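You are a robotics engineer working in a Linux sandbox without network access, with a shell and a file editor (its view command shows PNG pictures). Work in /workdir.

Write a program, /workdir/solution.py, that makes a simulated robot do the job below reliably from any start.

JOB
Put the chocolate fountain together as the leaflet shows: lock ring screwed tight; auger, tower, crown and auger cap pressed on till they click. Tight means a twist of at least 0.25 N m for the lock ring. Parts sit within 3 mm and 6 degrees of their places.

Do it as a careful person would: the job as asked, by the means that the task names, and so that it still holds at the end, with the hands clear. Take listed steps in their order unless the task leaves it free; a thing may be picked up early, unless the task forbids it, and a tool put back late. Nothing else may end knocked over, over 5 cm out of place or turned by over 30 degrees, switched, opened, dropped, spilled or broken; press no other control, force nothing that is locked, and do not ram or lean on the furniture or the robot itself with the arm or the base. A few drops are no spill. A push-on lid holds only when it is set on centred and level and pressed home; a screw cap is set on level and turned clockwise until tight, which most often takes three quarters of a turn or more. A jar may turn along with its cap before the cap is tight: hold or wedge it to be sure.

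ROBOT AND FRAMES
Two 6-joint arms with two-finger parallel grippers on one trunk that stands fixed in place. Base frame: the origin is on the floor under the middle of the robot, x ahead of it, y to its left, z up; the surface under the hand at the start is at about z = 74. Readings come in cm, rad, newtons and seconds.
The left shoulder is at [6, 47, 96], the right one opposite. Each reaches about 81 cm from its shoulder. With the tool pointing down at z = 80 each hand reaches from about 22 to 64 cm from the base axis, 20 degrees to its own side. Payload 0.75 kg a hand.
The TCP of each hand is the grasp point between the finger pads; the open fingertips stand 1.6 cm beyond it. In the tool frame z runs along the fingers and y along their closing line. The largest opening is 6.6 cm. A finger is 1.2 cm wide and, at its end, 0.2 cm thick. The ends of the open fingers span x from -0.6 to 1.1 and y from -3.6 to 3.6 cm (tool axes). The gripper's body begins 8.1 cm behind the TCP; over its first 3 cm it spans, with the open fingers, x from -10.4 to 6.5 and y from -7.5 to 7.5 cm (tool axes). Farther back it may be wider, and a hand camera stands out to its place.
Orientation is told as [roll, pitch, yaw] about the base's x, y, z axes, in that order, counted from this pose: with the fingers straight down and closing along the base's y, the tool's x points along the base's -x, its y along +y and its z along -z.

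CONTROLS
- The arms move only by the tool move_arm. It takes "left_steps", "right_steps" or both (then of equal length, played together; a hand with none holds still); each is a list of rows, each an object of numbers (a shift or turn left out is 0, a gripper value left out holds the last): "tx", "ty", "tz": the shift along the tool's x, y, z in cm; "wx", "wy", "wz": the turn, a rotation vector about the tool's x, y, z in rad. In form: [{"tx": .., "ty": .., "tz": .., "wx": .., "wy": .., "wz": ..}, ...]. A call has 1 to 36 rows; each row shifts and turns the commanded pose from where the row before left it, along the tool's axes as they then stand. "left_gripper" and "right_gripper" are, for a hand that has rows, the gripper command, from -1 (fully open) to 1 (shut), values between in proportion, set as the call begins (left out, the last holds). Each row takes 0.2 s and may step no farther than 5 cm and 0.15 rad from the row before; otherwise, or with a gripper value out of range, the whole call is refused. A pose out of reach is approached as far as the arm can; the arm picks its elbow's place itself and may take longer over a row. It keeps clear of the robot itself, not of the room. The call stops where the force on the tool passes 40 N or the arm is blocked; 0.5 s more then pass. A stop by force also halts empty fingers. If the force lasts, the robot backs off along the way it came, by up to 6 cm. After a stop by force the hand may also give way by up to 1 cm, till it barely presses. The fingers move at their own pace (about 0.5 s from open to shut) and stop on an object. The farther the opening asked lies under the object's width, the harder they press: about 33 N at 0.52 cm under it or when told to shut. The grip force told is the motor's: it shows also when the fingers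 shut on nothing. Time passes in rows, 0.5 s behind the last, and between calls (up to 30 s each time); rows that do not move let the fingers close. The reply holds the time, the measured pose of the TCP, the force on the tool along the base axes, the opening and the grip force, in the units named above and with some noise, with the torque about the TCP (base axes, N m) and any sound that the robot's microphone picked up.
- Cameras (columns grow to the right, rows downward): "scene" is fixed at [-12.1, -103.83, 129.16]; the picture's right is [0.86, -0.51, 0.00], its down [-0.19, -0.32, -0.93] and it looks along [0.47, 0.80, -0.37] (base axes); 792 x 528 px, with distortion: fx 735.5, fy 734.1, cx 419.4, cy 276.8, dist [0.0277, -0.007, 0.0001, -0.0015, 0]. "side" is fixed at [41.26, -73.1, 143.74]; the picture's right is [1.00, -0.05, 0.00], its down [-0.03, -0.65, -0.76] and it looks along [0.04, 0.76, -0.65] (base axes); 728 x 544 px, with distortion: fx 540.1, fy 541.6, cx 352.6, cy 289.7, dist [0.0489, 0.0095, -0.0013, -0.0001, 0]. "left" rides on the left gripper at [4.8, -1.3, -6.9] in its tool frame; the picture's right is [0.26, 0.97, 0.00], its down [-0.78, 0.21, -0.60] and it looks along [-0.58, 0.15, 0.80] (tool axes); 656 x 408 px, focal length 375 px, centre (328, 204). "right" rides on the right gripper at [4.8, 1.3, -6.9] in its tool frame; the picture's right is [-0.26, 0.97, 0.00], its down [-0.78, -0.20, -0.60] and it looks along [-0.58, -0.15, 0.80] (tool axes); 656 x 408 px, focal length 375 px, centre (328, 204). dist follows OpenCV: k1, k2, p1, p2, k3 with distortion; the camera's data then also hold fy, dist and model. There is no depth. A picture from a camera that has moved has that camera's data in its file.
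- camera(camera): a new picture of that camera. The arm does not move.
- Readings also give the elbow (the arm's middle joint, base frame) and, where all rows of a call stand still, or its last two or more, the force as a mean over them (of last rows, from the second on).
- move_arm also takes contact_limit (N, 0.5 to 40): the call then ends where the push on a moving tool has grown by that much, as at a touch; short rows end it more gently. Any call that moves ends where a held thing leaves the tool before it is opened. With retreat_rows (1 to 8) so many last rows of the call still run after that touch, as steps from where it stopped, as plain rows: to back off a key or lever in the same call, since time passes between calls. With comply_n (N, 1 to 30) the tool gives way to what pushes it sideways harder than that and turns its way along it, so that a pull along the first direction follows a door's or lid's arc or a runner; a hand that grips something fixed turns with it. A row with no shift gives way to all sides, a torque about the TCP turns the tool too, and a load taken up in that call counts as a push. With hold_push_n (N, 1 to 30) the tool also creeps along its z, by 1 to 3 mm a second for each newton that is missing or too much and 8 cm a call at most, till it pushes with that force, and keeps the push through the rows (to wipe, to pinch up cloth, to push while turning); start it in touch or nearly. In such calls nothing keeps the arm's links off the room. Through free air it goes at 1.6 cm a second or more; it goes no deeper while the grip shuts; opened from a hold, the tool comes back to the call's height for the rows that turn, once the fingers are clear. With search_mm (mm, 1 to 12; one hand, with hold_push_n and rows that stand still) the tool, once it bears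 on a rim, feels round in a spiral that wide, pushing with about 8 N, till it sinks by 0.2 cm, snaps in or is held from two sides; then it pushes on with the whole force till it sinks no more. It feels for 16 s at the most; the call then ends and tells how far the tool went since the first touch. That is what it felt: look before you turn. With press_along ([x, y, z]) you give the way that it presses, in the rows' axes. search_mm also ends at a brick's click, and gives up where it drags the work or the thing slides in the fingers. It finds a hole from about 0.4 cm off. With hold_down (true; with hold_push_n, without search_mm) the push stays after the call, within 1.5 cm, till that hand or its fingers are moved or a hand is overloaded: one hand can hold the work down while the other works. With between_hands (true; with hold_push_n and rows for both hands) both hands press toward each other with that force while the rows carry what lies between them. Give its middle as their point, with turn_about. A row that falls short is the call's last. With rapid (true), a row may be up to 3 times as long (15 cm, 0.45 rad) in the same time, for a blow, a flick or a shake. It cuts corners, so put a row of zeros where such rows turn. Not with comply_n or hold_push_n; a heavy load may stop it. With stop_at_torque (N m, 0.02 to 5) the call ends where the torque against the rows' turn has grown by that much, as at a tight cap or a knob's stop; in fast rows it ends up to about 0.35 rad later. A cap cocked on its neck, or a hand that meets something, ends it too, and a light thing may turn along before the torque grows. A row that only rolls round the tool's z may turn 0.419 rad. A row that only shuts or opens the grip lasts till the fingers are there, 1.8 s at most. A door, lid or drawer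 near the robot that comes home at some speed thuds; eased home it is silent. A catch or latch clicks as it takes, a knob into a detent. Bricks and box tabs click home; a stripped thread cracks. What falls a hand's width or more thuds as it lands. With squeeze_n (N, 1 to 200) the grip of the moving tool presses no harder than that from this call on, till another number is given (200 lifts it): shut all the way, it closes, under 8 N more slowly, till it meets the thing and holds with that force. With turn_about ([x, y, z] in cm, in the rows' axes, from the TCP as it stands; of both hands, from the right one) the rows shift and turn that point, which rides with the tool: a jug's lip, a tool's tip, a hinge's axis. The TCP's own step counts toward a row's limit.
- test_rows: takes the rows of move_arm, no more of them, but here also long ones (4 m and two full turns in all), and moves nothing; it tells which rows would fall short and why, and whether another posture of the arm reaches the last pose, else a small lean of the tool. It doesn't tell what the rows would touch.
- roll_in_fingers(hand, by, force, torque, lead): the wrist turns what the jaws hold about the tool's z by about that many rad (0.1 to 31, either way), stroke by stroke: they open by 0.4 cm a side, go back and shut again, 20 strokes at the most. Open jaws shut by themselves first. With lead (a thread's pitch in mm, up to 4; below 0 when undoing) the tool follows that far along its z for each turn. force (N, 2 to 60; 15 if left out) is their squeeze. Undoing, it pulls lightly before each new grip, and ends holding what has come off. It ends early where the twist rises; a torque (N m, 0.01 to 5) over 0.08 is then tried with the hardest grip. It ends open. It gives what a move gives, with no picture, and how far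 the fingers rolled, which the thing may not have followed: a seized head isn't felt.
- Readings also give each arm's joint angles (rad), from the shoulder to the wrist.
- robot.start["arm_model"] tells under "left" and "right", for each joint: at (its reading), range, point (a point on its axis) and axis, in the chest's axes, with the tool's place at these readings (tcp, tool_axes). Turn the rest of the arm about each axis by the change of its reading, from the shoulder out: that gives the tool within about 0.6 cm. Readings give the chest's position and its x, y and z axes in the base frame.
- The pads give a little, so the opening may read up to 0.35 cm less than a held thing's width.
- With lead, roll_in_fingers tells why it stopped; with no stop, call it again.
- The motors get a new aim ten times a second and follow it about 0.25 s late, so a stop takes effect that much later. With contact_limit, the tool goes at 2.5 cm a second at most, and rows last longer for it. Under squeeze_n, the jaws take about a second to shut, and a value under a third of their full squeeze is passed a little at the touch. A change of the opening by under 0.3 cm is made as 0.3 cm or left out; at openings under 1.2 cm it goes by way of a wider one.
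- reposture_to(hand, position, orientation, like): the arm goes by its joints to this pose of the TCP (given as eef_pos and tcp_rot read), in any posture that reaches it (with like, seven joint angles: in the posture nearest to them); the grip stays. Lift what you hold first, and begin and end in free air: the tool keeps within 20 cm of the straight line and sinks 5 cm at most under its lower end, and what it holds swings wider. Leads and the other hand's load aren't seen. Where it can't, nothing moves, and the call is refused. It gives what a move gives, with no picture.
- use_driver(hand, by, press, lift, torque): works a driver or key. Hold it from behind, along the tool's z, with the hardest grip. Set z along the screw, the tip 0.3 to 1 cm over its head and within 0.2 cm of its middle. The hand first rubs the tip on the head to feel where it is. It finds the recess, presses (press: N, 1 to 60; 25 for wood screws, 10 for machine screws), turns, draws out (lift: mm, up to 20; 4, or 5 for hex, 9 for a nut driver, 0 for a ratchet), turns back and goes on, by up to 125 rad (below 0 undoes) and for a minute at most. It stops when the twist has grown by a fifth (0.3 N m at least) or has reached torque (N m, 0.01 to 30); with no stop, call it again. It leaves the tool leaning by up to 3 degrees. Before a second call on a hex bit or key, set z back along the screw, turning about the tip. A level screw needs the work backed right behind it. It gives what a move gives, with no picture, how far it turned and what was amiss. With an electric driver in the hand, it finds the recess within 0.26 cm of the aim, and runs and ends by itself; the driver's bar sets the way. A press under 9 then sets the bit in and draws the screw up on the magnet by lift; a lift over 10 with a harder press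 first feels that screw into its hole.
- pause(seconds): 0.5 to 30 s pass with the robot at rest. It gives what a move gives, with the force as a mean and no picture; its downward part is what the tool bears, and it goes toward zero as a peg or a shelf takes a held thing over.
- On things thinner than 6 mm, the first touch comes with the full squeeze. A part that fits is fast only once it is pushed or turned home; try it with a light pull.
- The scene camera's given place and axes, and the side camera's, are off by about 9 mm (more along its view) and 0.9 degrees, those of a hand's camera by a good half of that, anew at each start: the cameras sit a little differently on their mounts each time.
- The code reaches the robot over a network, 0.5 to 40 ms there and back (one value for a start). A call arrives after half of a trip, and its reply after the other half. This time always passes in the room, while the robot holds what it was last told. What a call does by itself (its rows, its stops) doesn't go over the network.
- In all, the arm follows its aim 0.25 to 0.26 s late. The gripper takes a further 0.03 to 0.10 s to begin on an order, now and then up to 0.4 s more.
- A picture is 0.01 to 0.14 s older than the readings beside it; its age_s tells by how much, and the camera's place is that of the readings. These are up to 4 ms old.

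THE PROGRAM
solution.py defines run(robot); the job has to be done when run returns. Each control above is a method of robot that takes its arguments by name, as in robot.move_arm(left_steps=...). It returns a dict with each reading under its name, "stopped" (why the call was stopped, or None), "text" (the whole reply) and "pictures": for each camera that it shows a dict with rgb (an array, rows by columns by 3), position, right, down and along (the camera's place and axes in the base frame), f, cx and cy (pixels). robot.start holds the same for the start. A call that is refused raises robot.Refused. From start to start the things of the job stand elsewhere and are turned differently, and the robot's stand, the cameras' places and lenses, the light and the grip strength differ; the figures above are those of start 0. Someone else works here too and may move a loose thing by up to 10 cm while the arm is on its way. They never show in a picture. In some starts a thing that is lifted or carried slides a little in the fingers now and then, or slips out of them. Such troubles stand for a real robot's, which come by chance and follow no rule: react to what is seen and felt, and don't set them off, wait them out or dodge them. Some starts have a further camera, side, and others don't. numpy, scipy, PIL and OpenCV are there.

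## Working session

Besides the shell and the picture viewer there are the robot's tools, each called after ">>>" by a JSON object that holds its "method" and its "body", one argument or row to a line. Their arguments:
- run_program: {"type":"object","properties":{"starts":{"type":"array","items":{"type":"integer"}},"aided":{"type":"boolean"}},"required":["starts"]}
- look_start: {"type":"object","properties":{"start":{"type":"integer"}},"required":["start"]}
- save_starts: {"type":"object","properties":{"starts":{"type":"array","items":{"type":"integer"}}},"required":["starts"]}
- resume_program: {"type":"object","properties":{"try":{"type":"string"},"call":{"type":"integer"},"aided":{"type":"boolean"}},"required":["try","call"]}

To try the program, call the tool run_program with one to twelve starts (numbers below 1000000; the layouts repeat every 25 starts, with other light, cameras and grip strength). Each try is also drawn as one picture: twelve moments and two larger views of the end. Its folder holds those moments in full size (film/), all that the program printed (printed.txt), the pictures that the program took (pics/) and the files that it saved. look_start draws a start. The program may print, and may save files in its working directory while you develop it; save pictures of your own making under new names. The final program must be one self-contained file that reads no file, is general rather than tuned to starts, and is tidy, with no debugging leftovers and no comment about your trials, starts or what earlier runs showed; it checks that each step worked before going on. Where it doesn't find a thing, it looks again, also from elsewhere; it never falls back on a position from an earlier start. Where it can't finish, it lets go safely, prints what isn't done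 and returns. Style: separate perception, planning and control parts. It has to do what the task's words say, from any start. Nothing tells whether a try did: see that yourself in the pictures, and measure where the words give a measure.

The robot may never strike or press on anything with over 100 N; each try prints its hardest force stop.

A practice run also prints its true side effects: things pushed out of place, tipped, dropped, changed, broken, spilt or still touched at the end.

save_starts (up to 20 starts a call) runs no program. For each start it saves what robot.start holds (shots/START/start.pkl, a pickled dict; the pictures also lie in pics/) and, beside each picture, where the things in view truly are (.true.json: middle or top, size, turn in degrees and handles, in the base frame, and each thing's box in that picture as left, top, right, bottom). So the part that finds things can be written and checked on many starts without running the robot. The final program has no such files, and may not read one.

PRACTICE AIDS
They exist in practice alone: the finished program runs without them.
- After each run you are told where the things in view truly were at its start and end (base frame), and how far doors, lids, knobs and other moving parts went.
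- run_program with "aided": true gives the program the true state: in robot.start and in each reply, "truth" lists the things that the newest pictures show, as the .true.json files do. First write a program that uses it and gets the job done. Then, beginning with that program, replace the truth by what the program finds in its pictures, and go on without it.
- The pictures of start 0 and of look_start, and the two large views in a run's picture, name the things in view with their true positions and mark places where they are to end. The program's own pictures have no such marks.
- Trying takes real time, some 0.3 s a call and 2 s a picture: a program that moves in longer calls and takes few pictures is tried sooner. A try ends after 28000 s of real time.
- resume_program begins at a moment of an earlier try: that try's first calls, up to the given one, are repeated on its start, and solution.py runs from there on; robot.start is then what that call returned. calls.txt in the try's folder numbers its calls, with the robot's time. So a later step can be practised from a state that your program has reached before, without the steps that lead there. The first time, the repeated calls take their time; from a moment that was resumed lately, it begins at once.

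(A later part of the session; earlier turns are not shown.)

```bash
cd /workdir; sed -n 400,730p src/2_perception.py
```

```text
                heights[i] = np.minimum(heights[i], heights[i - 1] + 2.5)
            heights = np.maximum(grey_opening(grey_closing(heights, 4), 3), self.deck)
            self.field = distance_transform_edt(np.arange(1, self.LEVELS + 1) > heights[..., None])
        index = np.clip(np.round(points - self.CORNER), 0, np.array(self.field.shape) - 1).astype(int)
        return self.field[tuple(index.T)]


@dataclass
class View:
    """A hand camera's picture with the readings that go with it."""
    hand: str
    image: Image
    joints: dict
    widths: dict


def spread_of(shift, turn):
    return np.diag(np.r_[np.broadcast_to(shift, 3), np.broadcast_to(turn, 3)] ** 2.0)


def spacing_for(name, pose):
    """How far apart to sample a part's edges at a pose in the camera's frame."""
    return max(norm(apply(pose, SHAPES[name].middle)), 6) * (3 + SHAPES[name].radius / 2) / FOCAL


def resting_poses(name, toppled):
    """The ways in which a part may lie on the table, at the table's origin."""
    shape = SHAPES[name]
    lying = {"tower": (96 * DEG, 2.2), "auger": (np.pi / 2, 0.95)}.get(name, (np.pi / 2, shape.radius))
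    standing = [frame(Z * TABLE)]
    turned_over = [frame(Z * (TABLE + shape.height), DOWNWARD)]
    on_side = [frame(Z * (TABLE + lying[1]), rotation(yaw * Z) @ rotation(lying[0] * Y)) @ frame(-shape.middle)
               for yaw in np.arange(0, 360, 10 if shape.height > 10 else 30) * DEG]
    if shape.height > 10 and name != "base":
        return on_side + standing * (name == "tower" and toppled)
    if toppled and name in ("auger cap", "crown"):
        return standing + turned_over + on_side
    return standing


class Scene:
    """Keeps the model and the terrain up to date from pictures."""

    GOOD, SURE = 0.55, 0.72

    def __init__(self, chains):
        self.model, self.terrain = Model(chains), Terrain()
        self.doubtful, self.fixed = set(), []

    def robot_solids(self, hand, width):
        tool, places = self.model.arm(hand, self.model.joints[hand])
        forearm = frame(places[4], rotation_onto(Z, unit(places[2] - places[4])))
        return ([apply(tool, solid) for solid in fingers(width) + GRIPPER]
                + [apply(forearm, slab((-3.2, 3.2), (-3.2, 3.2), (-2, 32)))])

    def unblocked(self, view):
        """The pixels that neither hand covers."""
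        into_camera = inverse(self.model.camera(view.hand))
        own = [apply(self.model.tool(view.hand), solid) for solid in fingers(view.widths[view.hand])]
        mask = np.zeros(PICTURE, np.uint8)
        for solid in own + self.robot_solids(OTHER[view.hand], view.widths[OTHER[view.hand]]):
            near, far = apply(into_camera, solid)
            points = np.vstack([near + u * (far - near) for u in np.linspace(0, 1, 21)])
            uv = np.clip(pixels(points[points[:, 2] > 0.8]), -5000, 5000)
            if len(uv) > 2:
                cv2.fillConvexPoly(mask, cv2.convexHull(np.round(uv).astype(np.int32)), 1)
        mask[:2], mask[-2:], mask[:, :2], mask[:, -2:] = 1, 1, 1, 1
        return cv2.dilate(mask, np.ones((9, 9), np.uint8)) == 0

    def tracer(self, view, name, free):
        """A function that gives a part's visible edges at a pose in the camera's frame."""
        shape, into_camera = SHAPES[name], inverse(self.model.camera(view.hand))
        others = [(SHAPES[other], into_camera @ self.model.pose(other))
                  for other in self.model.parents if other != name and other not in self.doubtful]
        squash, holder = np.eye(4), self.model.parents.get(name)
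        if name == "sealing ring" and holder in HANDS:
            across = self.model.local(name)[1, :3]
            squash[:3, :3] -= max(0.0, 0.98 - view.widths[holder] / (2 * shape.radius)) * np.outer(across, across)

        def trace(pose):
            pose = pose @ squash
            eye = np.linalg.inv(pose)[:3, 3]
            points, tangents = shape.contour(eye, spacing_for(name, pose))
            inside = apply(pose, points)
            keep = lookup(free, pixels(inside)) & (inside[:, 2] > 1)
            keep[keep] = ~shape.hides(points[keep], eye, 0.15)
            rays = unit(inside)
            for other, place in others:
                near = keep & (np.linalg.norm(rays @ skew(apply(place, other.middle)), axis=1) < other.size)
                if near.any():
                    back = inverse(place)
                    keep[near] = ~other.hides(apply(back, inside[near]), back[:3, 3], 0.05)
            yield view.image, inside[keep], tangents[keep] @ pose[:3, :3].T
        return trace

    def outlook(self, hand, q, widths, names):
        """The shares of some parts' edges that a hand's camera would see at joint readings q."""
        joints = self.model.joints
        self.model.joints = {**joints, hand: q}
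        view = View(hand, None, self.model.joints, widths)
        free, shares = self.unblocked(view), []
        for name in names:
            pose = inverse(self.model.camera(hand)) @ self.model.pose(name)
            whole = len(SHAPES[name].contour(inverse(pose)[:3, 3], spacing_for(name, pose))[0])
            shares.append(len(next(self.tracer(view, name, free)(pose))[1]) / whole)
        self.model.joints = joints
        return np.array(shares)

    def disturbance(self, name):
        """How a part may have moved unnoticed, in its parent's frame."""
        parent, local = self.model.parents[name], self.model.local(name)
        if parent in HANDS:
            return self.about_grip(local, spread_of((0.4, 0.05, 0.4), (0.03, 0.12, 0.03)))
        if parent == "base":
            return spread_of((0.1, 0.1, 0.4), 0.04)
        return spread_of((0.4, 0.4, 0.01), (0.01, 0.01, 0.06) if abs(local[2, 2]) < 0.5 else
                         0.03 if name == "auger" else 0.002)

    @staticmethod
    def about_grip(local, spread):
        """A spread of shifts and turns about the fingertips, as one about the held part's origin."""
        lever = np.eye(6)
        lever[:3, 3:] = -skew(local[:3, 3] - Z)
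        return lever @ spread @ lever.T

    def coloured(self, view, name, pose, free, unseen=1.0):
        """The shares of a part's unblocked pixels that are not table, and that have its colour."""
        uv = pixels(apply(pose, SHAPES[name].inside))
        uv = uv[lookup(free, uv)]
        if len(uv) < 4:
            return unseen, unseen
        colours = view.image.colours
        return 1 - lookup(colours["table"], uv).mean(), lookup(colours[SHAPES[name].colour], uv).mean()

    def track(self, view, name, free):
        """Fits a part where it is expected. Tells whether it is there, or None if it is out of sight."""
        model = self.model
        pose, slopes = model.sight(view.hand, name)
        loose = "base" if name in self.fixed else name
        own, disturbance = slopes[:, model.slots[loose]], self.disturbance(loose)
        spread = slopes @ model.covariance @ slopes.T
        trace = self.tracer(view, name, free)
        if len(next(trace(pose))[1]) < 24:
            return None
        fits = [fit_part(SHAPES[name], trace, pose, spread + share * own @ disturbance @ own.T) for share in (0.02, 1)]
        fits = [fit for fit in fits if fit and fit.count >= 24]
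        if not fits:
            return None
        fit = fits[-1] if fits[-1].quality > fits[0].quality + 0.08 else fits[0]
        self.report(view, name, fit)
        covered = self.coloured(view, name, fit.pose, free)[0]
        if fit.quality < (self.GOOD if covered > 0.5 else self.SURE):
            if covered < 0.2 and fit.quality < 0.4 and model.parents[name] is None and name != "auger":
                self.doubtful.add(name)
            return False
        model.absorb(view.hand, name, fit, loose, disturbance)
        return True

    def report(self, view, name, fit):
        pass

    def candidates(self, view, name, free, toppled):
        """The resting poses at which a part would best fill a patch of its colour on bare table."""
        shape, colours, model = SHAPES[name], view.image.colours, self.model
        camera = model.camera(view.hand)
        into_camera = inverse(camera)
        step = 0.4 if shape.size < 3.2 else 0.6
        spots = np.mgrid[24:85:step, -62:64:step, 0:1].reshape(3, -1).T
        spots = spots[np.linalg.norm(spots[:, :2] - camera[:2, 3], axis=1) < 1.5 * (camera[2, 3] - TABLE) + 5]
        known = np.zeros(PICTURE, np.uint8)
        for other in model.parents.keys() - self.doubtful - {name}:
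            rim = apply(into_camera @ model.pose(other), SHAPES[other].hull)
            if rim[:, 2].min() > 1:
                cv2.fillConvexPoly(known, cv2.convexHull(np.round(pixels(rim)).astype(np.int32)), 1)
        free = free & (known == 0)
        tinted = cv2.dilate(np.uint8(colours[shape.colour] & free), np.ones((7, 7), np.uint8)) > 0
        moves, directions = np.float32(spots @ camera[:3, :3]), np.float32(circles([(1, 0)], 16)[:, :2])
        found = []
        for rest in resting_poses(name, toppled):
            inside, hull = (np.float32(apply(into_camera @ rest, points)) for points in (shape.inside, shape.hull))
            likely = np.flatnonzero(lookup(tinted, pixels(inside[::27] + moves[:, None])).any(1))
            few = pixels(inside[::7] + moves[likely, None])
            likely = likely[(lookup(tinted, few).mean(1) > 0.3) & (lookup(colours["table"], few).mean(1) < 0.55)]
            rim = np.float32(pixels(hull + moves[likely, None]))
            rim = np.take_along_axis(rim, (rim @ directions.T).argmax(1)[..., None], 1) + 4 * directions
            seen = lookup(free, rim)
            bare = (seen & lookup(colours["table"], rim)).sum(1) / (seen.sum(1) + 0.3 * (~seen).sum(1))
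            likely, bare = likely[bare > 0.5], bare[bare > 0.5]
            uv = pixels(inside + moves[likely, None])
            seen = lookup(free, uv)
            filled = (seen & ~lookup(colours["table"], uv)).sum(1) / (seen.sum(1) + 0.2 * (~seen).sum(1))
            score = filled * bare * (lookup(colours[shape.colour], uv).sum(1) > 0.25 * seen.sum(1))
            found += [(score[i], shifted(rest, spots[likely[i]])) for i in np.argsort(-score)[:60] if score[i] > 0.4]
        best = []
        for score, pose in sorted(found, key=lambda item: -item[0]):
            if len(best) < 6 and all(np.abs(apply(pose, shape.hull[:1] * Z) - apply(other, shape.hull[:1] * Z)).max() > 1.5
                                     or pose[:3, 2] @ other[:3, 2] < 0.9 for _, other in best):
                best.append((score, pose))
        end_for_end = frame(Z * shape.height, DOWNWARD)
        return best + [(score, pose @ end_for_end) for score, pose in best if name == "auger"]

    def spot(self, view, name, free, toppled=False):
        """A part's best fit anywhere on the table in a picture: (merit, resting pose, fit) or None."""
        camera, standing_auger = self.model.camera(view.hand), name == "auger" and not toppled
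        turn = np.kron(np.eye(2), camera[:3, :3].T)
        found = []
        for score, pose in self.candidates(view, "block" if standing_auger else name, free, toppled):
            pose = shifted(pose, Z * 0.5 * standing_auger)
            spread = spread_of(0.6, (0.03, 0.03, 0.1 if abs(pose[2, 2]) < 0.5 else 0.03))
            trace = self.tracer(view, name, free)
            fit = fit_part(SHAPES[name], trace, inverse(camera) @ pose, turn @ spread @ turn.T)
            if fit and fit.count >= 22:
                whole = len(SHAPES[name].contour(inverse(fit.pose)[:3, 3], spacing_for(name, fit.pose))[0])
                if fit.quality > 0.65 and fit.count > (0.15 if standing_auger else 0.4) * whole:
                    found.append((fit.quality * score * min(1.0, 1.5 * fit.count / whole), pose, fit))
        return max(found, key=lambda item: item[0], default=None)

    def search_fountain(self, view, name, heights):
        """Looks for a fallen part on the fountain's axis and in the basin, and enters it into the model."""
        model, shape, free = self.model, SHAPES[name], self.unblocked(view)
        camera, base = model.camera(view.hand), model.pose("base")
        poses = [base @ frame(Z * height) for height in heights]
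        if "basin" in self.fixed and shape.colour != "steel":
            floor = [base @ frame(axes=rotation(angle * Z)) @ frame([radius, 0, 6.6 + slope * 1.5], rotation(-slope * Y))
                     for angle in np.arange(36) * 10 * DEG for radius in np.arange(1.5 + shape.radius, 7.5, 0.7)
                     for slope in [np.clip((radius + shape.radius - 5.5) * 0.12, 0, 0.6)]]
            poses += sorted(floor, key=lambda pose: -self.coloured(view, name, inverse(camera) @ pose, free, 0.0)[1])[:6]
        turn, spread = np.kron(np.eye(2), camera[:3, :3].T), spread_of((0.4, 0.4, 0.4), (0.12, 0.12, 0.001))
        fits = [(fit_part(shape, self.tracer(view, name, free), inverse(camera) @ pose, turn @ spread @ turn.T), pose)
                for pose in poses]
        fits = [(fit, pose) for fit, pose in fits if fit and fit.count >= 40 and fit.quality > 0.62
                and self.coloured(view, name, fit.pose, free)[1] > 0.4]
        if not fits:
            return False
        fit, pose = max(fits, key=lambda item: item[0].quality)
        self.report(view, name + " on fountain", fit)
        model.place(name, "base", pose, spread)
        model.absorb(view.hand, name, fit, name, np.zeros((6, 6)))
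        self.doubtful.discard(name)
        return True

    def adopt(self, view, name, pose, fit):
        """Enters a spotted part into the model."""
        spread = (spread_of((5, 5, 0.3), (0.02, 0.02, 0.3)) if abs(pose[2, 2]) < 0.5 else
                  spread_of((5, 5, 0.02), 0.012 if name == "auger" else 0.001))
        self.model.place(name, None, pose, spread)
        self.model.absorb(view.hand, name, fit, name, np.zeros((6, 6)))
        self.doubtful.discard(name)
        self.move_block_along(name)

    def move_block_along(self, name):
        model = self.model
        if name == "auger" and model.parents[name] is None and model.pose(name)[2, 2] > 0.9:
            model.place("block", None, frame([*model.pose(name)[:2, 3], TABLE]), np.zeros((6, 6)))

    def study(self, view, names=None):
        """Updates the model from a picture. Tells for the parts in sight whether they are there."""
        model = self.model
        model.moved_to(view.joints)
        free, verdicts = self.unblocked(view), {}
        for name in SHAPES:
            if name in model.parents and name != "block" and (names is None or name in names):
                verdict = self.track(view, name, free)
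                if verdict is not None:
                    verdicts[name] = verdict
                if verdict:
                    self.doubtful.discard(name)
                    self.move_block_along(name)
        return verdicts

    def search(self, views, name, toppled=False):
        """Looks for a part in all of some pictures, and enters its best sighting into the model."""
        sightings = []
        for view in views:
            self.model.moved_to(view.joints)
            found = self.spot(view, name, self.unblocked(view), toppled)
            if found:
                sightings.append((*found, view))
        if not sightings:
            return False
        merit, pose, fit, view = max(sightings, key=lambda item: item[0])
        self.model.moved_to(view.joints)
        self.report(view, name + " spotted %.2f" % merit, fit)
        self.adopt(view, name, pose, fit)
        return True

    def take_stock(self, views):
        """Finds the parts in overview pictures, and calibrates the arms on them."""
        model = self.model
        for name in SHAPES:
            if name not in model.parents and name != "block" and self.search(views, name):
                for view in views:
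                    self.study(view, [name])
        for hand in HANDS:
            model.reset(hand, np.diag(model.ARM ** 2))
        for name in model.parents:
            lying = abs(model.pose(name)[2, 2]) < 0.5
            model.reset(name, spread_of((2, 2, 0.3), 0.05) if lying else
                        spread_of((2, 2, 0.01), 0.012 if name == "auger" else 0.001))
        votes = [self.study(view) for view in views]
        for name in model.parents.keys() - {"block"}:
            if sum(vote.get(name) is True for vote in votes) <= sum(vote.get(name) is False for vote in votes) / 2:
                self.doubtful.add(name)
        for view in views:
            self.carve(view)
        for name in model.parents:
            self.terrain.clear_around(apply(model.pose(name), SHAPES[name].inside))

    def lose(self, name):
        """Notes that a part has left the fingers."""
        self.model.place(name, None, frame([*self.model.pose(name)[:2, 3], TABLE]), spread_of(0.5, 0.02))
        self.doubtful.add(name)

    def fix(self, name, pose):
        """Notes that a part sits in its place on the fountain."""
        self.model.place(name, "base", pose, spread_of(0.05, 0.004))
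        self.fixed.append(name)

    def carve(self, view):
        self.model.moved_to(view.joints)
        self.terrain.carve(self.model.camera(view.hand), view.image.colours["table"] & self.unblocked(view))
```

```bash
cd /workdir; cat src/3_planning.py; cat dev/rec.py dev/build.py dev/sum.sh dev/show.sh dev/pics.py
```

```text
# ======================================================================================
# Planning
# ======================================================================================

@dataclass(frozen=True)
class Hold:
    """Where the pads take a part: how high, how far beside its axis, how wide it is there, and how deep."""
    height: float
    width: float
    depth: float
    aside: float = 0.0

    def tool(self, tilt):
        """The tool's pose in the part's frame."""
        return frame([0, self.aside, self.height], leaning(0, tilt)) @ frame([-0.32, 0, self.depth - FINGERTIP])

    @property
    def opening(self):
        return min(self.width + 2.0, OPENING)


class Prod(Hold):
    """Where the fingertips, a width apart, bear on a part from above."""

    def tool(self, tilt):
        return frame([self.depth * tilt, 0, self.height], leaning(0, tilt)) @ frame([-0.8, 0, -FINGERTIP])

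    @property
    def opening(self):
        return self.width


@dataclass(frozen=True)
class Step:
    """A step of the leaflet. Gates are the tight spots on the way down, as (part, height on it, play)."""
    name: str
    finish: str
    gates: tuple
    host: str
    seat: float
    holds: tuple
    tilts: tuple
    shut: float = 0.0
    prod: Prod = None

    @property
    def grip(self):
        """The least width of the part between the pads."""
        return self.shut or min(hold.width for hold in self.holds)


STEPS = [
    Step("basin", "rest", (("base", 8.72, 0.12),), "base", 6.17,
         (Hold(3.4, 0.27, 0.6, 8.665), Hold(3.4, 0.27, 0.6, -8.665)), (0, 10, 20, 30)),
    Step("sealing ring", "rest", (("base", 8.72, 0.14),), "base", 6.58,
         (Hold(0.5, 4.4, 0.35),), (0, 8, 16, 24, 30), shut=3.85),
    Step("lock ring", "screw", (("base", 8.72, 0.1),), "base", 7.38,
         (Hold(0.9, 4.92, 0.5),), (0, 8, 16, 24, 30, 35)),
    Step("auger", "click", (("base", 10.0, 0.15),), "base", 8.6,
         (Hold(15.5, 0.76, 0.6),), (15, 30, 45, 60, 75, 90)),
    Step("tower", "click", (("auger", 14.3, 0.18), ("base", 10.0, 0.12)), "base", 8.8,
         (Hold(5.9, 4.16, 1.1), Hold(9.1, 3.52, 1.1)), (45, 55, 65, 75, 90, 105, -60, -75, -90)),
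    Step("large tier", "rest", (("tower", 5.41, 0.06),), "tower", 1.96,
         (Hold(3.1, 5.02, 0.5),), (45, 50, 55, 60)),
    Step("medium tier", "rest", (("tower", 9.1, 0.06),), "tower", 5.85,
         (Hold(2.7, 4.38, 0.5),), (35, 40, 45, 50, 55)),
    Step("small tier", "rest", (("tower", 12.13, 0.05),), "tower", 9.54,
         (Hold(2.33, 3.72, 0.5),), (20, 30, 40, 45, 50)),
    Step("crown", "click", (("tower", 13.48, 0.07),), "tower", 12.55,
         (Hold(2.15, 5.36, 0.7),), (10, 20, 30, 40, 45, 50), prod=Prod(1.52, 2.9, 0.6)),
    Step("auger cap", "click", (("auger", 16.6, 0.06),), "auger", 15.6,
         (Hold(1.15, 2.42, 0.55),), (10, 20, 30, 40, 45), prod=Prod(1.8, 0.7, 0.0)),
]

OVERVIEWS = {"left": [(30, 44, -35, -28), (50, 44, 25, -18), (50, 34, -15, -8), (54, 34, -45, 2),
                      (42, 24, -65, -18), (26, 34, -65, -8), (30, 34, -60, -28)],
             "right": [(30, -39, -10, -18), (50, -49, 25, -18), (46, -29, -5, -18), (46, -19, 65, 2),
                       (26, -9, 30, -8), (30, -19, 80, -8), (30, -24, 15, -18)]}
HOME = {"left": (28, 40, -30, -15), "right": (28, -40, 30, -15)}
ANY_TILT = (0, 15, 30, 38, 44, 50, 60, 70, 90, 105, 120, 135)
STANDOFF, LIFT, HEADROOM = 6.0, 5.0, 3.0


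@dataclass
class Grasp:
    """How a hand takes a part: turned by spin about the part's axis, and coming from an approach posture."""
    cost: float
    hand: str
    hold: Hold
    tilt: float
    spin: float
    posture: np.ndarray
    approach: np.ndarray

    @property
    def rider(self):
        """The part's pose in the tool's frame."""
        return inverse(self.hold.tool(self.tilt))


def spun(pose, angle):
    return pose @ frame(axes=rotation(angle * Z))


def backed(tool, distance):
    return shifted(tool, -distance * tool[:3, 2])


class Room:
    """What one arm has to keep clear of."""

    FOREARM, THICKNESS = np.linspace(0, 1, 9)[:, None], 3.8

    def __init__(self, scene, hand, others=(), without=()):
        """others are the postures that the other arm is reckoned with."""
        model = scene.model
        self.model, self.terrain, self.hand = model, scene.terrain, hand
        self.parts = {name: inverse(model.pose(name)) for name, parent in model.parents.items()
                      if parent not in HANDS and name not in without}
        clouds, load = [], model.held(OTHER[hand])
        for q in others:
            tool, forearm = self.limbs(OTHER[hand], q)
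            clouds += [apply(tool, GRIPPER_POINTS), apply(tool, self.fingers(OPENING))]
            clouds += [forearm + 0.7 * self.THICKNESS * way for way in np.vstack([np.eye(3), -np.eye(3)])]
            if load:
                clouds.append(apply(tool @ model.local(load), SHAPES[load].surface))
        self.other = cKDTree(np.vstack(clouds)) if clouds else None

    @staticmethod
    def fingers(width):
        return np.vstack([FINGER_POINTS * [1, side, 1] + side * Y * width / 2 for side in (1, -1)])

    def limbs(self, hand, q):
        tool, places = self.model.arm(hand, q)
        return tool, places[4] + self.FOREARM * (places[2] - places[4])

    def distance(self, points, but=(), table=True):
        least = self.terrain.distance(points).min()
        if table:
            least = min(least, points[:, 2].min() - TABLE)
        for name, back in self.parts.items():
            if name not in but:
                least = min(least, SHAPES[name].distance(apply(back, points)).min())
        if self.other:
            least = min(least, self.other.query(points, distance_upper_bound=9)[0].min() - 1.5)
        return least

    def body(self, q):
        """How far the gripper's body and the forearm are from anything."""
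        tool, forearm = self.limbs(self.hand, q)
        return min(self.distance(apply(tool, GRIPPER_POINTS)), self.distance(forearm) - self.THICKNESS)

    def clearance(self, q, width):
        """How far the arm, its fingers and what they hold are from anything."""
        points, load = self.fingers(width), self.model.held(self.hand)
        if load:
            points = np.vstack([points, apply(self.model.local(load), SHAPES[load].surface)])
        return min(self.body(q), self.distance(apply(self.model.arm(self.hand, q)[0], points)))


class Planner:
    """Chooses postures and paths from what the scene holds."""

    def __init__(self, scene):
        self.scene, self.model = scene, scene.model
        self.failures = []

    def overhead(self, hand, spot):
        x, y, azimuth, tilt = spot
        return self.posture(hand, frame(), frame([x, y, TABLE + 32], leaning(azimuth * DEG, tilt * DEG)))

    def posture(self, hand, rider, goal):
        """A posture with little roll of the forearm that puts the rider on the goal, or None."""
        options = self.model.postures(hand, goal @ inverse(rider))
        if not options:
            return None
        q = min(options, key=lambda q: abs(q[3]))
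        return q if abs(q[4]) > 25 * DEG else self.model.reach(hand, q, rider, goal, roll=0.0)

    @staticmethod
    def strain(q):
        """A cost for postures that are stretched out or near the joints' limits."""
        spare = np.minimum(q - Chain.LOW, Chain.HIGH - q)
        return (max(0.0, 50 * DEG - q[2]) / (20 * DEG)) ** 2 + (np.maximum(0, 1 - spare / (12 * DEG)) ** 2).sum() * 2

    @staticmethod
    def tightness(clearance, least, ample):
        return np.inf if clearance < least else 3 * max(0.0, (ample - clearance) / (ample - least)) ** 2

    def weakness(self, step, hand, q):
        """A cost for postures in which a downward push bears on the forearm's soft roll joint."""
        tool, _, axes = self.model.chains[hand].forward(q)
        return (12 if step.finish == "click" else 3) * (np.cross(tool[:3, 2], Z) @ axes[3]) ** 2

    def top(self, name):
        """The height above the base's foot that a part has to clear."""
        return max(self.model.pose(other)[2, 3] - TABLE + SHAPES[other].height
                   for other, parent in self.model.parents.items()
                   if other != name and "base" in (other, parent))

    def ledges(self, name):
        """The heights above the base's foot at which a part may come to rest on the fountain's axis."""
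        step = next(step for step in STEPS if step.name == name)
        stops = [(step.host, step.seat), *(gate[:2] for gate in step.gates)]
        heights = [self.model.pose(host)[2, 3] - TABLE + height for host, height in stops]
        return np.arange(min(heights), max(heights) + 0.5, 0.7)

    def picks(self, step, hand, hold, tilt, room):
        """The ways to take a part where it is."""
        pose, grasp = self.model.pose(step.name), hold.tool(tilt)
        spins = np.arange(24) * 15 * DEG
        if abs(pose[2, 2]) < 0.5:
            spins = np.arctan2(pose[2, 1], pose[2, 0]) + np.add.outer([0, 180], [0, -8, 8, -16, 16]).ravel() * DEG
        for spin in spins:
            goal = spun(pose, spin)
            q = self.posture(hand, inverse(grasp), goal)
            if q is None:
                continue
            tool = self.model.arm(hand, q)[0]
            away = self.model.line(hand, q, None, backed(tool, STANDOFF), STANDOFF)
            lifted = self.model.line(hand, q, None, shifted(tool, Z * LIFT), LIFT)
            if away and lifted and apply(tool, room.fingers(hold.opening))[:, 2].min() > TABLE - 0.3:
                tips = min(room.distance(apply(backed(tool, back), room.fingers(hold.opening)), [step.name], False)
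                           for back in (0.3, STANDOFF / 2))
                cost = (self.strain(q) + self.strain(away[-1]) + self.tightness(tips, 0.2, 1.5) + 20 * tool[2, 1] ** 2
                        + self.tightness(min(room.body(q), room.body(away[-1]) - 1), 0.3, 2.5))
                yield Grasp(cost + 0.1 * q[3] ** 2 + 0.05 * q[5] ** 2, hand, hold, tilt, spin, q, away[-1])

    def arrivals(self, step, hand, rider, opening, room):
        """The ways to lower a part that rides on the tool into its seat, as (cost, posture over the fountain)."""
        base = self.model.pose("base")
        seat = frame([*base[:2, 3], self.model.pose(step.host)[2, 3] + step.seat])
        entry = frame([*base[:2, 3], TABLE + self.top(step.name) + HEADROOM])
        for spin in self.model.chains[hand].azimuth(base[:3, 3]) + np.arange(-18, 18) * 10 * DEG:
            q = self.posture(hand, rider, spun(seat, spin))
            if q is None:
                continue
            tool = self.model.arm(hand, q)[0]
            up = self.model.line(hand, q, rider, shifted(tool @ rider, entry[:3, 3] - seat[:3, 3]), 7)
            away = self.model.line(hand, q, None, backed(tool, STANDOFF), STANDOFF)
            if up and away:
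                tips = room.distance(apply(tool, room.fingers(opening)), ["basin"])
                yield (max(self.strain(q), self.strain(up[-1])) + self.tightness(tips, 0.0, 0.3)
                       + self.tightness(min(room.body(p) for p in [q] + up), 0.3, 2.0)
                       + self.weakness(step, hand, q) + 0.05 * q[5] ** 2), up[-1]

    def grasps(self, step):
        """The ways to take a part and to finish its step, the best first."""
        found, on_fountain = [], self.model.parents[step.name] == "base"
        for hand in HANDS:
            room, free = Room(self.scene, hand), Room(self.scene, hand, without=[step.name])
            for hold, tilt in itertools.product(step.holds, np.radians(step.tilts)):
                grasp = min(self.picks(step, hand, hold, tilt, room), default=None,
                            key=lambda grasp: grasp.cost + on_fountain * self.weakness(step, hand, grasp.posture))
                if grasp is None or grasp.cost == np.inf:
                    continue
                if not on_fountain:
                    grasp.cost += min((cost for cost, _ in self.arrivals(step, hand, grasp.rider, hold.opening, free)),
                                      default=np.inf)
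                elif step.finish == "screw":
                    pose = spun(self.model.pose(step.name), grasp.spin)
                    grasp.cost += 60 / (1 + sum(len(self.arc(hand, grasp.posture, grasp.rider, pose, way, free))
                                                for way in (1, -1)))
                else:
                    grasp.cost += self.weakness(step, hand, grasp.posture)
                grasp.cost += self.blame(step, grasp)
                found.append(grasp)
        return sorted((grasp for grasp in found if grasp.cost < np.inf), key=lambda grasp: grasp.cost)

    def shifts(self, step):
        """The ways to take a part only to put it down in a better place, the best first."""
        found = [grasp for hand in HANDS for room in [Room(self.scene, hand)]
                 for hold, tilt in itertools.product(step.holds, np.radians(ANY_TILT))
                 for grasp in self.picks(step, hand, hold, tilt, room) if grasp.cost < np.inf]
        return sorted(found, key=lambda grasp: grasp.cost + self.blame(step, grasp))

    def prods(self, step):
        """The ways to bear on a part from above, the best first."""
        found = [grasp for hand in HANDS for room in [Room(self.scene, hand, without=[step.name, "auger", "tower"])]
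                 for tilt in np.radians((12, 20, 28, 36)) for grasp in self.picks(step, hand, step.prod, tilt, room)]
        for grasp in found:
            grasp.cost += self.weakness(step, grasp.hand, grasp.posture) + 3 * grasp.tilt ** 2 + self.blame(step, grasp)
        return sorted((grasp for grasp in found if grasp.cost < np.inf), key=lambda grasp: grasp.cost)

    def blame(self, step, grasp):
        """A cost for grasps that have failed before."""
        return 1.5 * sum((name, other.hand, other.hold, other.tilt) == (step.name, grasp.hand, grasp.hold, grasp.tilt)
                         for name, other in self.failures)

    def free_places(self, hand, room):
        """Where a hand can put down what it holds, nearest first, as (resting pose, posture above it)."""
        name = self.model.held(hand)
        rider, rests = self.model.local(name), resting_poses(name, False)[::3]
        spots = np.mgrid[30:60:4, -42:56:4, 0:1].reshape(3, -1).T
        wanted = 0.3 * self.model.pose(name)[:3, 3] + 0.7 * np.array([42, 30 * SIDE[hand], 0])
        for spot in spots[np.argsort(np.linalg.norm(spots - wanted, axis=1))]:
            options = []
            for rest in (shifted(rest, spot) for rest in rests):
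                if room.distance(apply(rest, SHAPES[name].surface), table=False) < 3.5:
                    continue
                for pose in (spun(rest, spin) for spin in np.arange(24) * 15 * DEG):
                    tool = pose @ inverse(rider)
                    if tool[2, 2] > -0.3 or abs(tool[2, 1]) > 0.25:
                        continue
                    down, up = (self.posture(hand, rider, shifted(pose, Z * height)) for height in (0.8, LIFT))
                    if down is not None and up is not None and room.body(down) > 0.3 and abs(up - down).max() < 0.6:
                        options.append((self.strain(down) + self.strain(up) + 0.1 * down[3] ** 2, pose, up))
            if options:
                yield min(options, key=lambda option: option[0])[1:]

    def arc(self, hand, q, rider, goal, way, room):
        """Postures that turn the rider about the goal's axis, one way, as far as the arm comfortably can."""
        path = [q]
        for angle in np.arange(1, 30) * 7 * DEG:
            q = self.model.reach(hand, q, rider, spun(goal, way * angle))
            if (q is None or abs(q - path[-1]).max() > 20 * DEG or room.body(q) < min(0.6, room.body(path[-1]) - 0.05)
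                    or self.strain(q) > max(1.0, self.strain(path[-1]))
                    or self.model.reach(hand, q, None, backed(self.model.arm(hand, q)[0], STANDOFF)) is None):
                break
            path.append(q)
        return path[1:]

    def viewpoints(self, hand, target, distance, elevations, room):
        """Postures from which a hand's camera has a point between its fingers, as (cost, posture, bearing)."""
        found, radial = [], self.model.chains[hand].azimuth(target)
        for turn, elevation, farther in itertools.product(range(-90, 91, 15), elevations, (0, 6)):
            seen = np.array([4.8, 0, -6.9]) + (distance + farther) * np.array([-np.sin(28 * DEG), 0, np.cos(28 * DEG)])
            axes = leaning(radial + turn * DEG, (62 - elevation) * DEG)
            q = self.posture(hand, frame(seen), frame(target, axes))
            if q is not None:
                cost = (self.strain(q) + self.tightness(room.clearance(q, OPENING), 2.5, 4.5) / 3
                        + 0.05 * farther + 0.1 * (turn * DEG) ** 2 + 0.05 * q[3] ** 2)
                found.append((cost, q, radial + turn * DEG))
        return sorted((item for item in found if item[0] < np.inf), key=lambda item: item[0])

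    def route(self, hand, start, goal, width, room):
        """The postures to swing through on the shortest clear way from start to goal, or None."""
        def travel(a, b):
            return float(abs(a - b) @ [60, 60, 45, 15, 25, 10])

        def is_clear(a, b):
            for u in np.linspace(0, 1, int(travel(a, b) / 2.5) + 2)[1:-1]:
                q = a + u * (b - a)
                if room.clearance(q, width) < min(2.5, *(gap + 0.05 * travel(q, end) for end, gap in ends)):
                    return False
            return True

        ends = [(q, room.clearance(q, width) - 0.3) for q in (start, goal)]
        nodes = [start, goal, self.overhead(hand, HOME[hand])]
        for q in (start, goal):
            tool = self.model.arm(hand, q)[0]
            inward = unit((self.model.chains[hand].shoulder - tool[:3, 3]) * [1, 1, 0])
            for up, back in ((6, 0), (14, 0), (24, 0), (4, 8), (12, 12), (24, 12), (32, 20)):
                nodes.append(self.model.reach(hand, q, None, shifted(tool, up * Z + back * inward)))
        nodes += [np.r_[a[:3], b[3:]] for a, b in itertools.product(nodes[3:], (start, goal)) if a is not None]
        nodes = nodes[:2] + [q for q in nodes[2:] if q is not None and room.clearance(q, width) > 2.5]
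        queue, reached = [(0.0, 0.0, (0,))], set()
        while queue:
            _, gone, path = heapq.heappop(queue)
            if path[-1] in reached or (len(path) > 1 and not is_clear(nodes[path[-2]], nodes[path[-1]])):
                continue
            if path[-1] == 1:
                return [nodes[i] for i in path[1:]]
            reached.add(path[-1])
            for i in set(range(len(nodes))) - reached:
                further = gone + travel(nodes[path[-1]], nodes[i]) + 10
                heapq.heappush(queue, (further + travel(nodes[i], goal), further, path + (i,)))
        return None
import pickle,time,traceback,os
np.set_printoptions(linewidth=220,suppress=True,precision=2,floatmode='fixed')
LOG=[]; OUT=open('log.txt','w') if 'OFFLINE' not in globals() else sys.stdout; NOW={}
def log(*a,**k): print(*a,file=OUT,**k); OUT.flush()
def fmt(v,n=2): return '('+' '.join('%.*f'%(n,x) for x in v)+')'
class Recorder:
    def __init__(s,robot): s.robot=robot; s.start=robot.start; s.Refused=robot.Refused; s.n=0; s.pics=0; LOG.append(('start',{},s.strip(robot.start)))
    def strip(s,r): return {k:({c:{a:b for a,b in p.items() if a!='rgb'} for c,p in v.items()} if k=='pictures' else v) for k,v in r.items()}
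    def __getattr__(s,name):
        f=getattr(s.robot,name)
        def g(**kw):
            try: r=f(**kw)
            except s.Refused as e: LOG.append((name,kw,str(e))); log('REFUSED',name,e); raise
            s.n+=1; LOG.append((name,kw,s.strip(r)))
            if name=='camera':
                log(f'  #{s.n} P{s.pics}',kw['camera'][0],end=' '); s.pics+=1
                if 'truth' in r: NOW['truth']=r['truth']
            else:
                NOW['t']=r['t']
                h=kw.get('hand') or ('left' if 'left_steps' in kw else 'right')
                extra=[l for l in r['text'].split('\n') if l.strip() and not l.startswith(('stops so far','t:','left_','right_','chest','left joints','right joints'))]
                log(f"  #{s.n} t={r['t']} {name[:4]} {h[0]}{len(kw.get(h+'_steps',[]))}",fmt(r[h+'_eef_pos']),'F'+fmt(r[h+'_contact_force'],0),'T%.2f'%r[h+'_wrist_torque'][2],'w',r[h+'_width'],r[h+'_finger_force'],*extra)
            return r
        return g
TN={'fountain base':'base','fountain basin':'basin','fountain tower':'tower','fountain crown':'crown','auger block':'block'}
def true_rel(name):
    T={TN.get(t['name'],t['name']):t for t in NOW.get('truth',[])}
    if name in T and 'base' in T:
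        c=np.array(T[name]['centre'])-T['base']['centre']+[0,0,5-SHAPES[name].height/2]
        return f" TRUE{fmt(c,1)} tilt {T[name]['tilt']} yaw {T[name]['yaw']} baseyaw {T['base']['yaw']}"
    return ''
def rel(job,name):
    m=job.model; p,b=m.pose(name),m.pose('base')
    return f"{name} mid{fmt(apply(p,SHAPES[name].middle)-b[:3,3]-SHAPES[name].middle)} foot{fmt((p[:3,3]-b[:3,3])[:2])} lean{fmt(np.degrees(p[:2,2]),1)}"+true_rel(name)
def wrap(cls,name,before=None,after=None):
    f=getattr(cls,name)
    def g(s,*a,**k):
        if before: before(s,*a,**k)
        r=f(s,*a,**k)
        if after: after(s,r,*a,**k)
        return r
    setattr(cls,name,g)
Scene.report=lambda s,v,n,f: log(f'{n}:{f.quality:.2f}/{f.count}',end=' ')
wrap(Scene,'study',after=lambda s,r,*a,**k: log('NOT '+str([n for n in r if not r[n]]) if not all(r.values()) else ''))
wrap(Model,'absorb',after=lambda s,r,*a,**k: r and log('(disturbed)',end=' '))
for _c,_n in [(Job,n) for n in ('take','bring','thread','press','press_from_above','screw','let_go','mount','set_down','recover','put_down','withdraw')]+[(Scout,n) for n in ('watch','survey','find')]+[(Arm,'sweep')]:
    wrap(_c,_n,before=lambda s,*a,_n=_n,**k: log('==',_n,*[x.name if isinstance(x,Step) else x for x in a if isinstance(x,(Step,str,float))]))
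wrap(Job,'check',after=lambda s,r,step: log('    >',rel(s,step.name)))
wrap(Job,'reach_for',after=lambda s,w,*a,**k: log('    took',(w:=s.grasp).hand,'tilt %.0f cost %.1f'%(np.degrees(w.tilt),w.cost)))
wrap(Arm,'wrench',after=lambda s,r,*a: log('    WRENCH',r))
wrap(Scene,'fix',before=lambda s,n,p: log('** FIXED',n,fmt(difference(s.model.pose(n),p)*[1,1,1,57,57,57]),true_rel(n),'t',NOW.get('t')))
_print=print
def print(*a,**k):
    _print(*a,**k)
    if 'file' not in k: log('** SAID',*a)
wrap(Arm,'learn',before=lambda s,miss,heading: log('      miss',fmt(np.degrees(miss)),fmt(heading,0)) if NOW.get('v') else None)
def _settled(s,r,rider,goal,*a,**k):
    e=s.model.miss(s.hand,s.q,rider,upright_on(goal,s.pose@rider))[0]; log('    settled',r,fmt(e[:3]),fmt(np.degrees(e[3:5]),1),'q',fmt(np.degrees(s.q),0))
wrap(Arm,'settle',after=_settled)
MOVES=[]
def _spy(name):
    f=getattr(Arm,name)
    def g(s,path,*a,**k):
        q0,b,w=s.q,s.trim,0; r=f(s,path,*a,**k); p=path if name=='follow' else [path]
        if len(p): MOVES.append(dict(kind=name,h=s.hand,q0=q0,path=np.array(p),bias=b,band=w,q=s.q,free=k.get('free',True),done=r,load=s.model.held(s.hand)))
        return r
    setattr(Arm,name,g)
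_spy('follow'); _spy('swing')
def recorded(main):
    def run(robot):
        t=time.process_time()
        try: main(Recorder(robot))
        except Exception: log(''.join(l+'\n' for l in traceback.format_exc().split('\n') if l.strip(' ~^') and ', in g' not in l and 'r=f(' not in l)); print(traceback.format_exc()[-100:])
        log('cpu',time.process_time()-t)
        if 'OFFLINE' not in globals(): pickle.dump(LOG,open('log.pkl','wb')); pickle.dump(MOVES,open('moves.pkl','wb'))
    return run
def snapshot(job,tag):
    m=job.model
    st=dict(model={k:getattr(m,k) for k in ('mounts','state','covariance','parents','anchors','joints')},heights=np.float16(job.scene.terrain.heights),
        scene={k:v for k,v in vars(job.scene).items() if isinstance(v,(set,list))},
        arms={h:{k:v for k,v in vars(a).items() if isinstance(v,(np.ndarray,float,int,bool,type(None)))} for h,a in job.arms.items()},
        reply={k:v for k,v in job.rig.reply.items() if k not in('pictures','truth')},start={k:v for k,v in LOG[0][2].items() if k not in('pictures','truth')},
        job={k:v for k,v in vars(job).items() if isinstance(v,(set,list,float,int))})
    f='state_%s.pkl'%tag.replace(' ','_')
    if 'OFFLINE' not in globals() and not os.path.exists(f): pickle.dump(st,open(f,'wb'))
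wrap(Job,'accomplish',before=lambda s,step,*a: snapshot(s,step.name))
def revive(st,robot):
    robot.start=st['start']; job=_init(robot)
    job.rig.note(st['reply']); vars(job.model).update(st['model']); job.scene.terrain.heights=st['heights'].astype(float); vars(job.scene).update(st['scene']); vars(job).update(st['job'])
    for h,a in job.arms.items(): vars(a).update(st['arms'][h])
    return job
_init=Job
def restore(blob,first):
    import base64,zlib
    st=pickle.loads(zlib.decompress(base64.b64decode(blob)))
    def make(robot): LOG[0]=('start',{},st['start']); return revive(st,robot)
    Scout.survey=lambda s: None
    f=Job.accomplish; names=[s.name for s in STEPS]
    Job.accomplish=lambda s,step,*a: f(s,step,*a) if names.index(step.name)>=names.index(first) else True
    globals()['Job']=make
run=recorded(run)
import glob,sys
def build(extra=()):
    s=''.join(open(f).read() for f in sorted(glob.glob('/workdir/src/*.py')))
    return s+''.join('\n\n'+open(f).read() for f in extra)
if __name__=='__main__':
    open('/workdir/solution.py','w').write(build(sys.argv[1:]))
#!/bin/bash
# sum.sh RUN...: the outline of runs
for r in "$@"; do echo "--- $r"; grep -E "^\*\*|WRENCH|took|== (sweep|find|put_down)|stopped|thud|crack|Error|snap|== press " /workdir/runs/$r/log.txt | grep -v "stopped.*torque" | sed 's/^ *//; s/\*\* //' | awk '
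/^took/{t=t" "substr($2,1,1)$4"/"$6; next} /sweep/{t=t"S"; next} /^== press/{next} /WRENCH/{t=t" W"substr($2,1,4); next}
/heard: snap/{for(i=1;i<=NF;i++) if($i~/^F\(/) t=t" snap("$(i+2); next}
/^FIXED/{printf "%s%s:%s | ", $2, ($3=="cap"?"cap":""), t; t=""; next} {printf "\n   %s ", substr($0,1,120)}'; echo; done
#!/bin/bash
# show.sh RUN from-pattern [to-pattern]: the log without pictures and small moves
sed -n "/$2/,/${3:-^cpu}/p" /workdir/runs/$1/log.txt | grep -v "^  #[0-9]* t=[0-9.]* move [lr]1 .*[0-9]$" | grep -v "^  #[0-9]* P.*[0-9] $" | cut -c1-${W:-150}
import cv2,glob,numpy as np,sys,os
run=sys.argv[1]; cols=int(sys.argv[2]); sc=float(sys.argv[3])
f=[x for x in sorted(glob.glob(f'/workdir/runs/{run}/pics/*.png'),key=lambda f:int(os.path.basename(f).split('_')[0])) if not os.path.basename(x).startswith('000')]
ims=[]
for i in sys.argv[4:]:
    im=cv2.resize(cv2.imread(f[int(i)])[::-1,::-1],None,fx=sc,fy=sc,interpolation=cv2.INTER_AREA); cv2.putText(im,i,(5,20),0,.6,(0,255,255),2); ims.append(im)
while len(ims)%cols: ims.append(ims[0]*0)
cv2.imwrite('/workdir/dev/v.png',np.vstack([np.hstack(ims[i:i+cols]) for i in range(0,len(ims),cols)]))
```

```bash
cd /workdir/dev; ls ../runs | tail -8; sed -n '/== mount tower/,/FIXED tower/p' ../runs/025_start6/log.txt | head -70 | cut -c1-170; python pics.py 025_start6 3 0.8 118 119 120 121 123 130
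```

```text
024_start7
024_start8
025_start10
025_start11
025_start6
025_start7
025_start8
025_start9
== mount tower
== take tower
  #310 t=393.7 repo l0 (28.24 39.97 105.95) F(-0 -1 -4) T0.09 w 2.77 0.1
  #311 t=394.6 move r1 (38.08 -2.29 89.71) F(-0 1 4) T-0.02 w 5.5 0.0
  #312 t=397.4 repo r0 (53.68 -30.50 81.58) F(-12 -4 0) T-0.07 w 5.5 0.1
  #313 P118 r tower:0.77/220 crown:0.85/218 
  #314 t=398.7 move r3 (52.25 -30.91 78.19) F(12 4 -4) T0.09 w 5.5 0.1
  #315 P119 r tower:0.87/239 
  #316 t=399.8 move r2 (51.57 -31.36 76.01) F(2 1 3) T0.04 w 5.5 0.1
  #317 P120 r tower:0.94/296 
    settled True (-0.06 -0.06 0.01) (0.2 -0.0) q (21 54 63 -5 81 -10)
    took right tilt 75 cost 0.0
  #318 t=400.9 move r1 (51.52 -31.40 75.87) F(0 2 3) T0.02 w 3.37 33.2
== bring tower
  #319 t=402.4 move r5 (51.50 -31.44 80.69) F(-0 2 -5) T-0.04 w 3.29 32.6
  #320 P121 r tower:0.34/281 NOT ['tower']
  #321 P122 r tower:0.37/278 NOT ['tower']
  #322 P123 r tower:0.41/279 NOT ['tower']
  #323 t=404.4 move r5 (51.85 -31.27 76.19) F(-2 -0 2) T0.09 w 3.23 32.6
== let_go tower
  #324 t=405.4 move r1 (51.72 -31.32 75.98) F(-7 -3 2) T-0.06 w 5.53 0.1
  #325 t=406.9 move r5 (53.53 -30.30 81.59) F(-12 -5 1) T-0.06 w 5.53 0.2
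** SAID tower: the tower is not seen between the fingers
== recover tower
  #326 t=407.8 move l1 (28.24 40.00 106.04) F(0 -2 -2) T0.10 w 5.47 0.1
  #327 t=409.6 move l6 (29.51 39.31 111.74) F(-4 2 -5) T0.09 w 5.47 0.2
  #328 t=411.1 move r5 (55.31 -29.41 87.36) F(-15 -6 -1) T-0.07 w 5.53 0.1
== mount tower
== find tower
  #329 t=412.3 repo l0 (28.25 39.89 105.93) F(4 -3 2) T-0.01 w 5.47 0.0
  #330 t=413.2 move r1 (55.39 -29.37 87.36) F(-14 -6 -2) T0.07 w 6.59 0.1
  #331 t=415.3 repo r0 (37.16 -37.76 107.51) F(6 3 3) T0.05 w 6.59 0.1
  #332 P124 r large tier:0.93/55 medium tier:0.88/24 small tier:0.67/61 crown:0.61/121 
  #333 t=418.2 repo r0 (40.69 -47.89 105.75) F(7 2 2) T-0.10 w 6.59 0.1
  #334 P125 r base:0.51/77 basin:0.73/104 medium tier:0.85/91 small tier:0.95/98 crown:0.65/121 lock ring:0.91/43 NOT ['base']
tower spotted 0.57:0.90/145   #335 t=420.8 repo r0 (41.36 -35.31 93.59) F(1 -1 2) T0.04 w 6.59 0.2
  #336 P126 r tower:0.67/206 crown:0.68/151 
== take tower
  #337 t=423.4 move r1 (41.34 -35.26 93.52) F(-0 0 2) T0.04 w 5.5 0.1
  #338 t=425.5 repo r0 (54.12 -30.20 81.63) F(-13 -5 1) T-0.08 w 5.5 0.0
  #339 P127 r tower:0.79/222 crown:0.84/231 
  #340 t=426.8 move r3 (52.90 -30.60 78.41) F(12 5 -3) T0.07 w 5.5 0.0
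  #341 P128 r tower:0.86/244 crown:0.95/37 
  #342 t=428.1 move r3 (52.13 -31.13 76.10) F(2 1 2) T0.08 w 5.5 0.1
  #343 P129 r tower:0.94/296 
    settled True (-0.01 0.03 0.04) (0.1 0.1) q (21 55 61 -5 82 -10)
    took right tilt 75 cost 0.0
  #344 t=429.2 move r1 (52.01 -31.23 75.98) F(3 3 3) T0.09 w 3.42 33.0
== bring tower
  #345 t=430.8 move r5 (51.99 -31.25 80.81) F(1 0 -6) T0.02 w 3.32 33.1
  #346 P130 r tower:0.41/286 NOT ['tower']
  #347 P131 r tower:0.42/283 NOT ['tower']
  #348 P132 r tower:0.41/283 NOT ['tower']
  #349 t=432.8 move r5 (52.03 -31.20 75.98) F(-10 -4 2) T0.10 w 3.25 32.5
== let_go tower
  #350 t=433.7 move r1 (52.11 -31.15 75.94) F(-9 -3 2) T0.00 w 5.54 0.1
  #351 t=435.4 move r6 (54.00 -30.36 81.48) F(-12 -5 1) T-0.08 w 5.54 0.0
** SAID tower: the tower is not seen between the fingers
== recover tower
  #352 t=437.2 move l6 (29.58 39.25 111.58) F(-5 2 -3) T0.04 w 5.47 0.0
  #353 t=438.9 move r6 (55.86 -29.48 87.07) F(-12 -5 -0) T-0.04 w 5.54 0.0
== mount tower
== find tower
  #354 t=440.1 repo l0 (28.25 39.85 105.93) F(5 -2 2) T-0.02 w 5.47 0.1
  #355 t=441.0 move r1 (55.72 -29.31 86.02) F(15 6 -1) T-0.01 w 6.59 0.1
  #356 t=443.1 repo r0 (37.42 -37.42 107.52) F(6 2 4) T0.07 w 6.59 0.2
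  #357 P133 r large tier:0.90/51 medium tier:0.90/29 small tier:0.68/56 crown:0.65/121 
  #358 t=446.1 repo r0 (35.01 -27.10 105.64) F(6 3 1) T0.10 w 6.59 0.2
  #359 P134 r small tier:0.80/112 
  #360 t=448.8 repo r0 (32.58 -38.90 96.69) F(4 3 1) T-0.12 w 6.59 0.0
```

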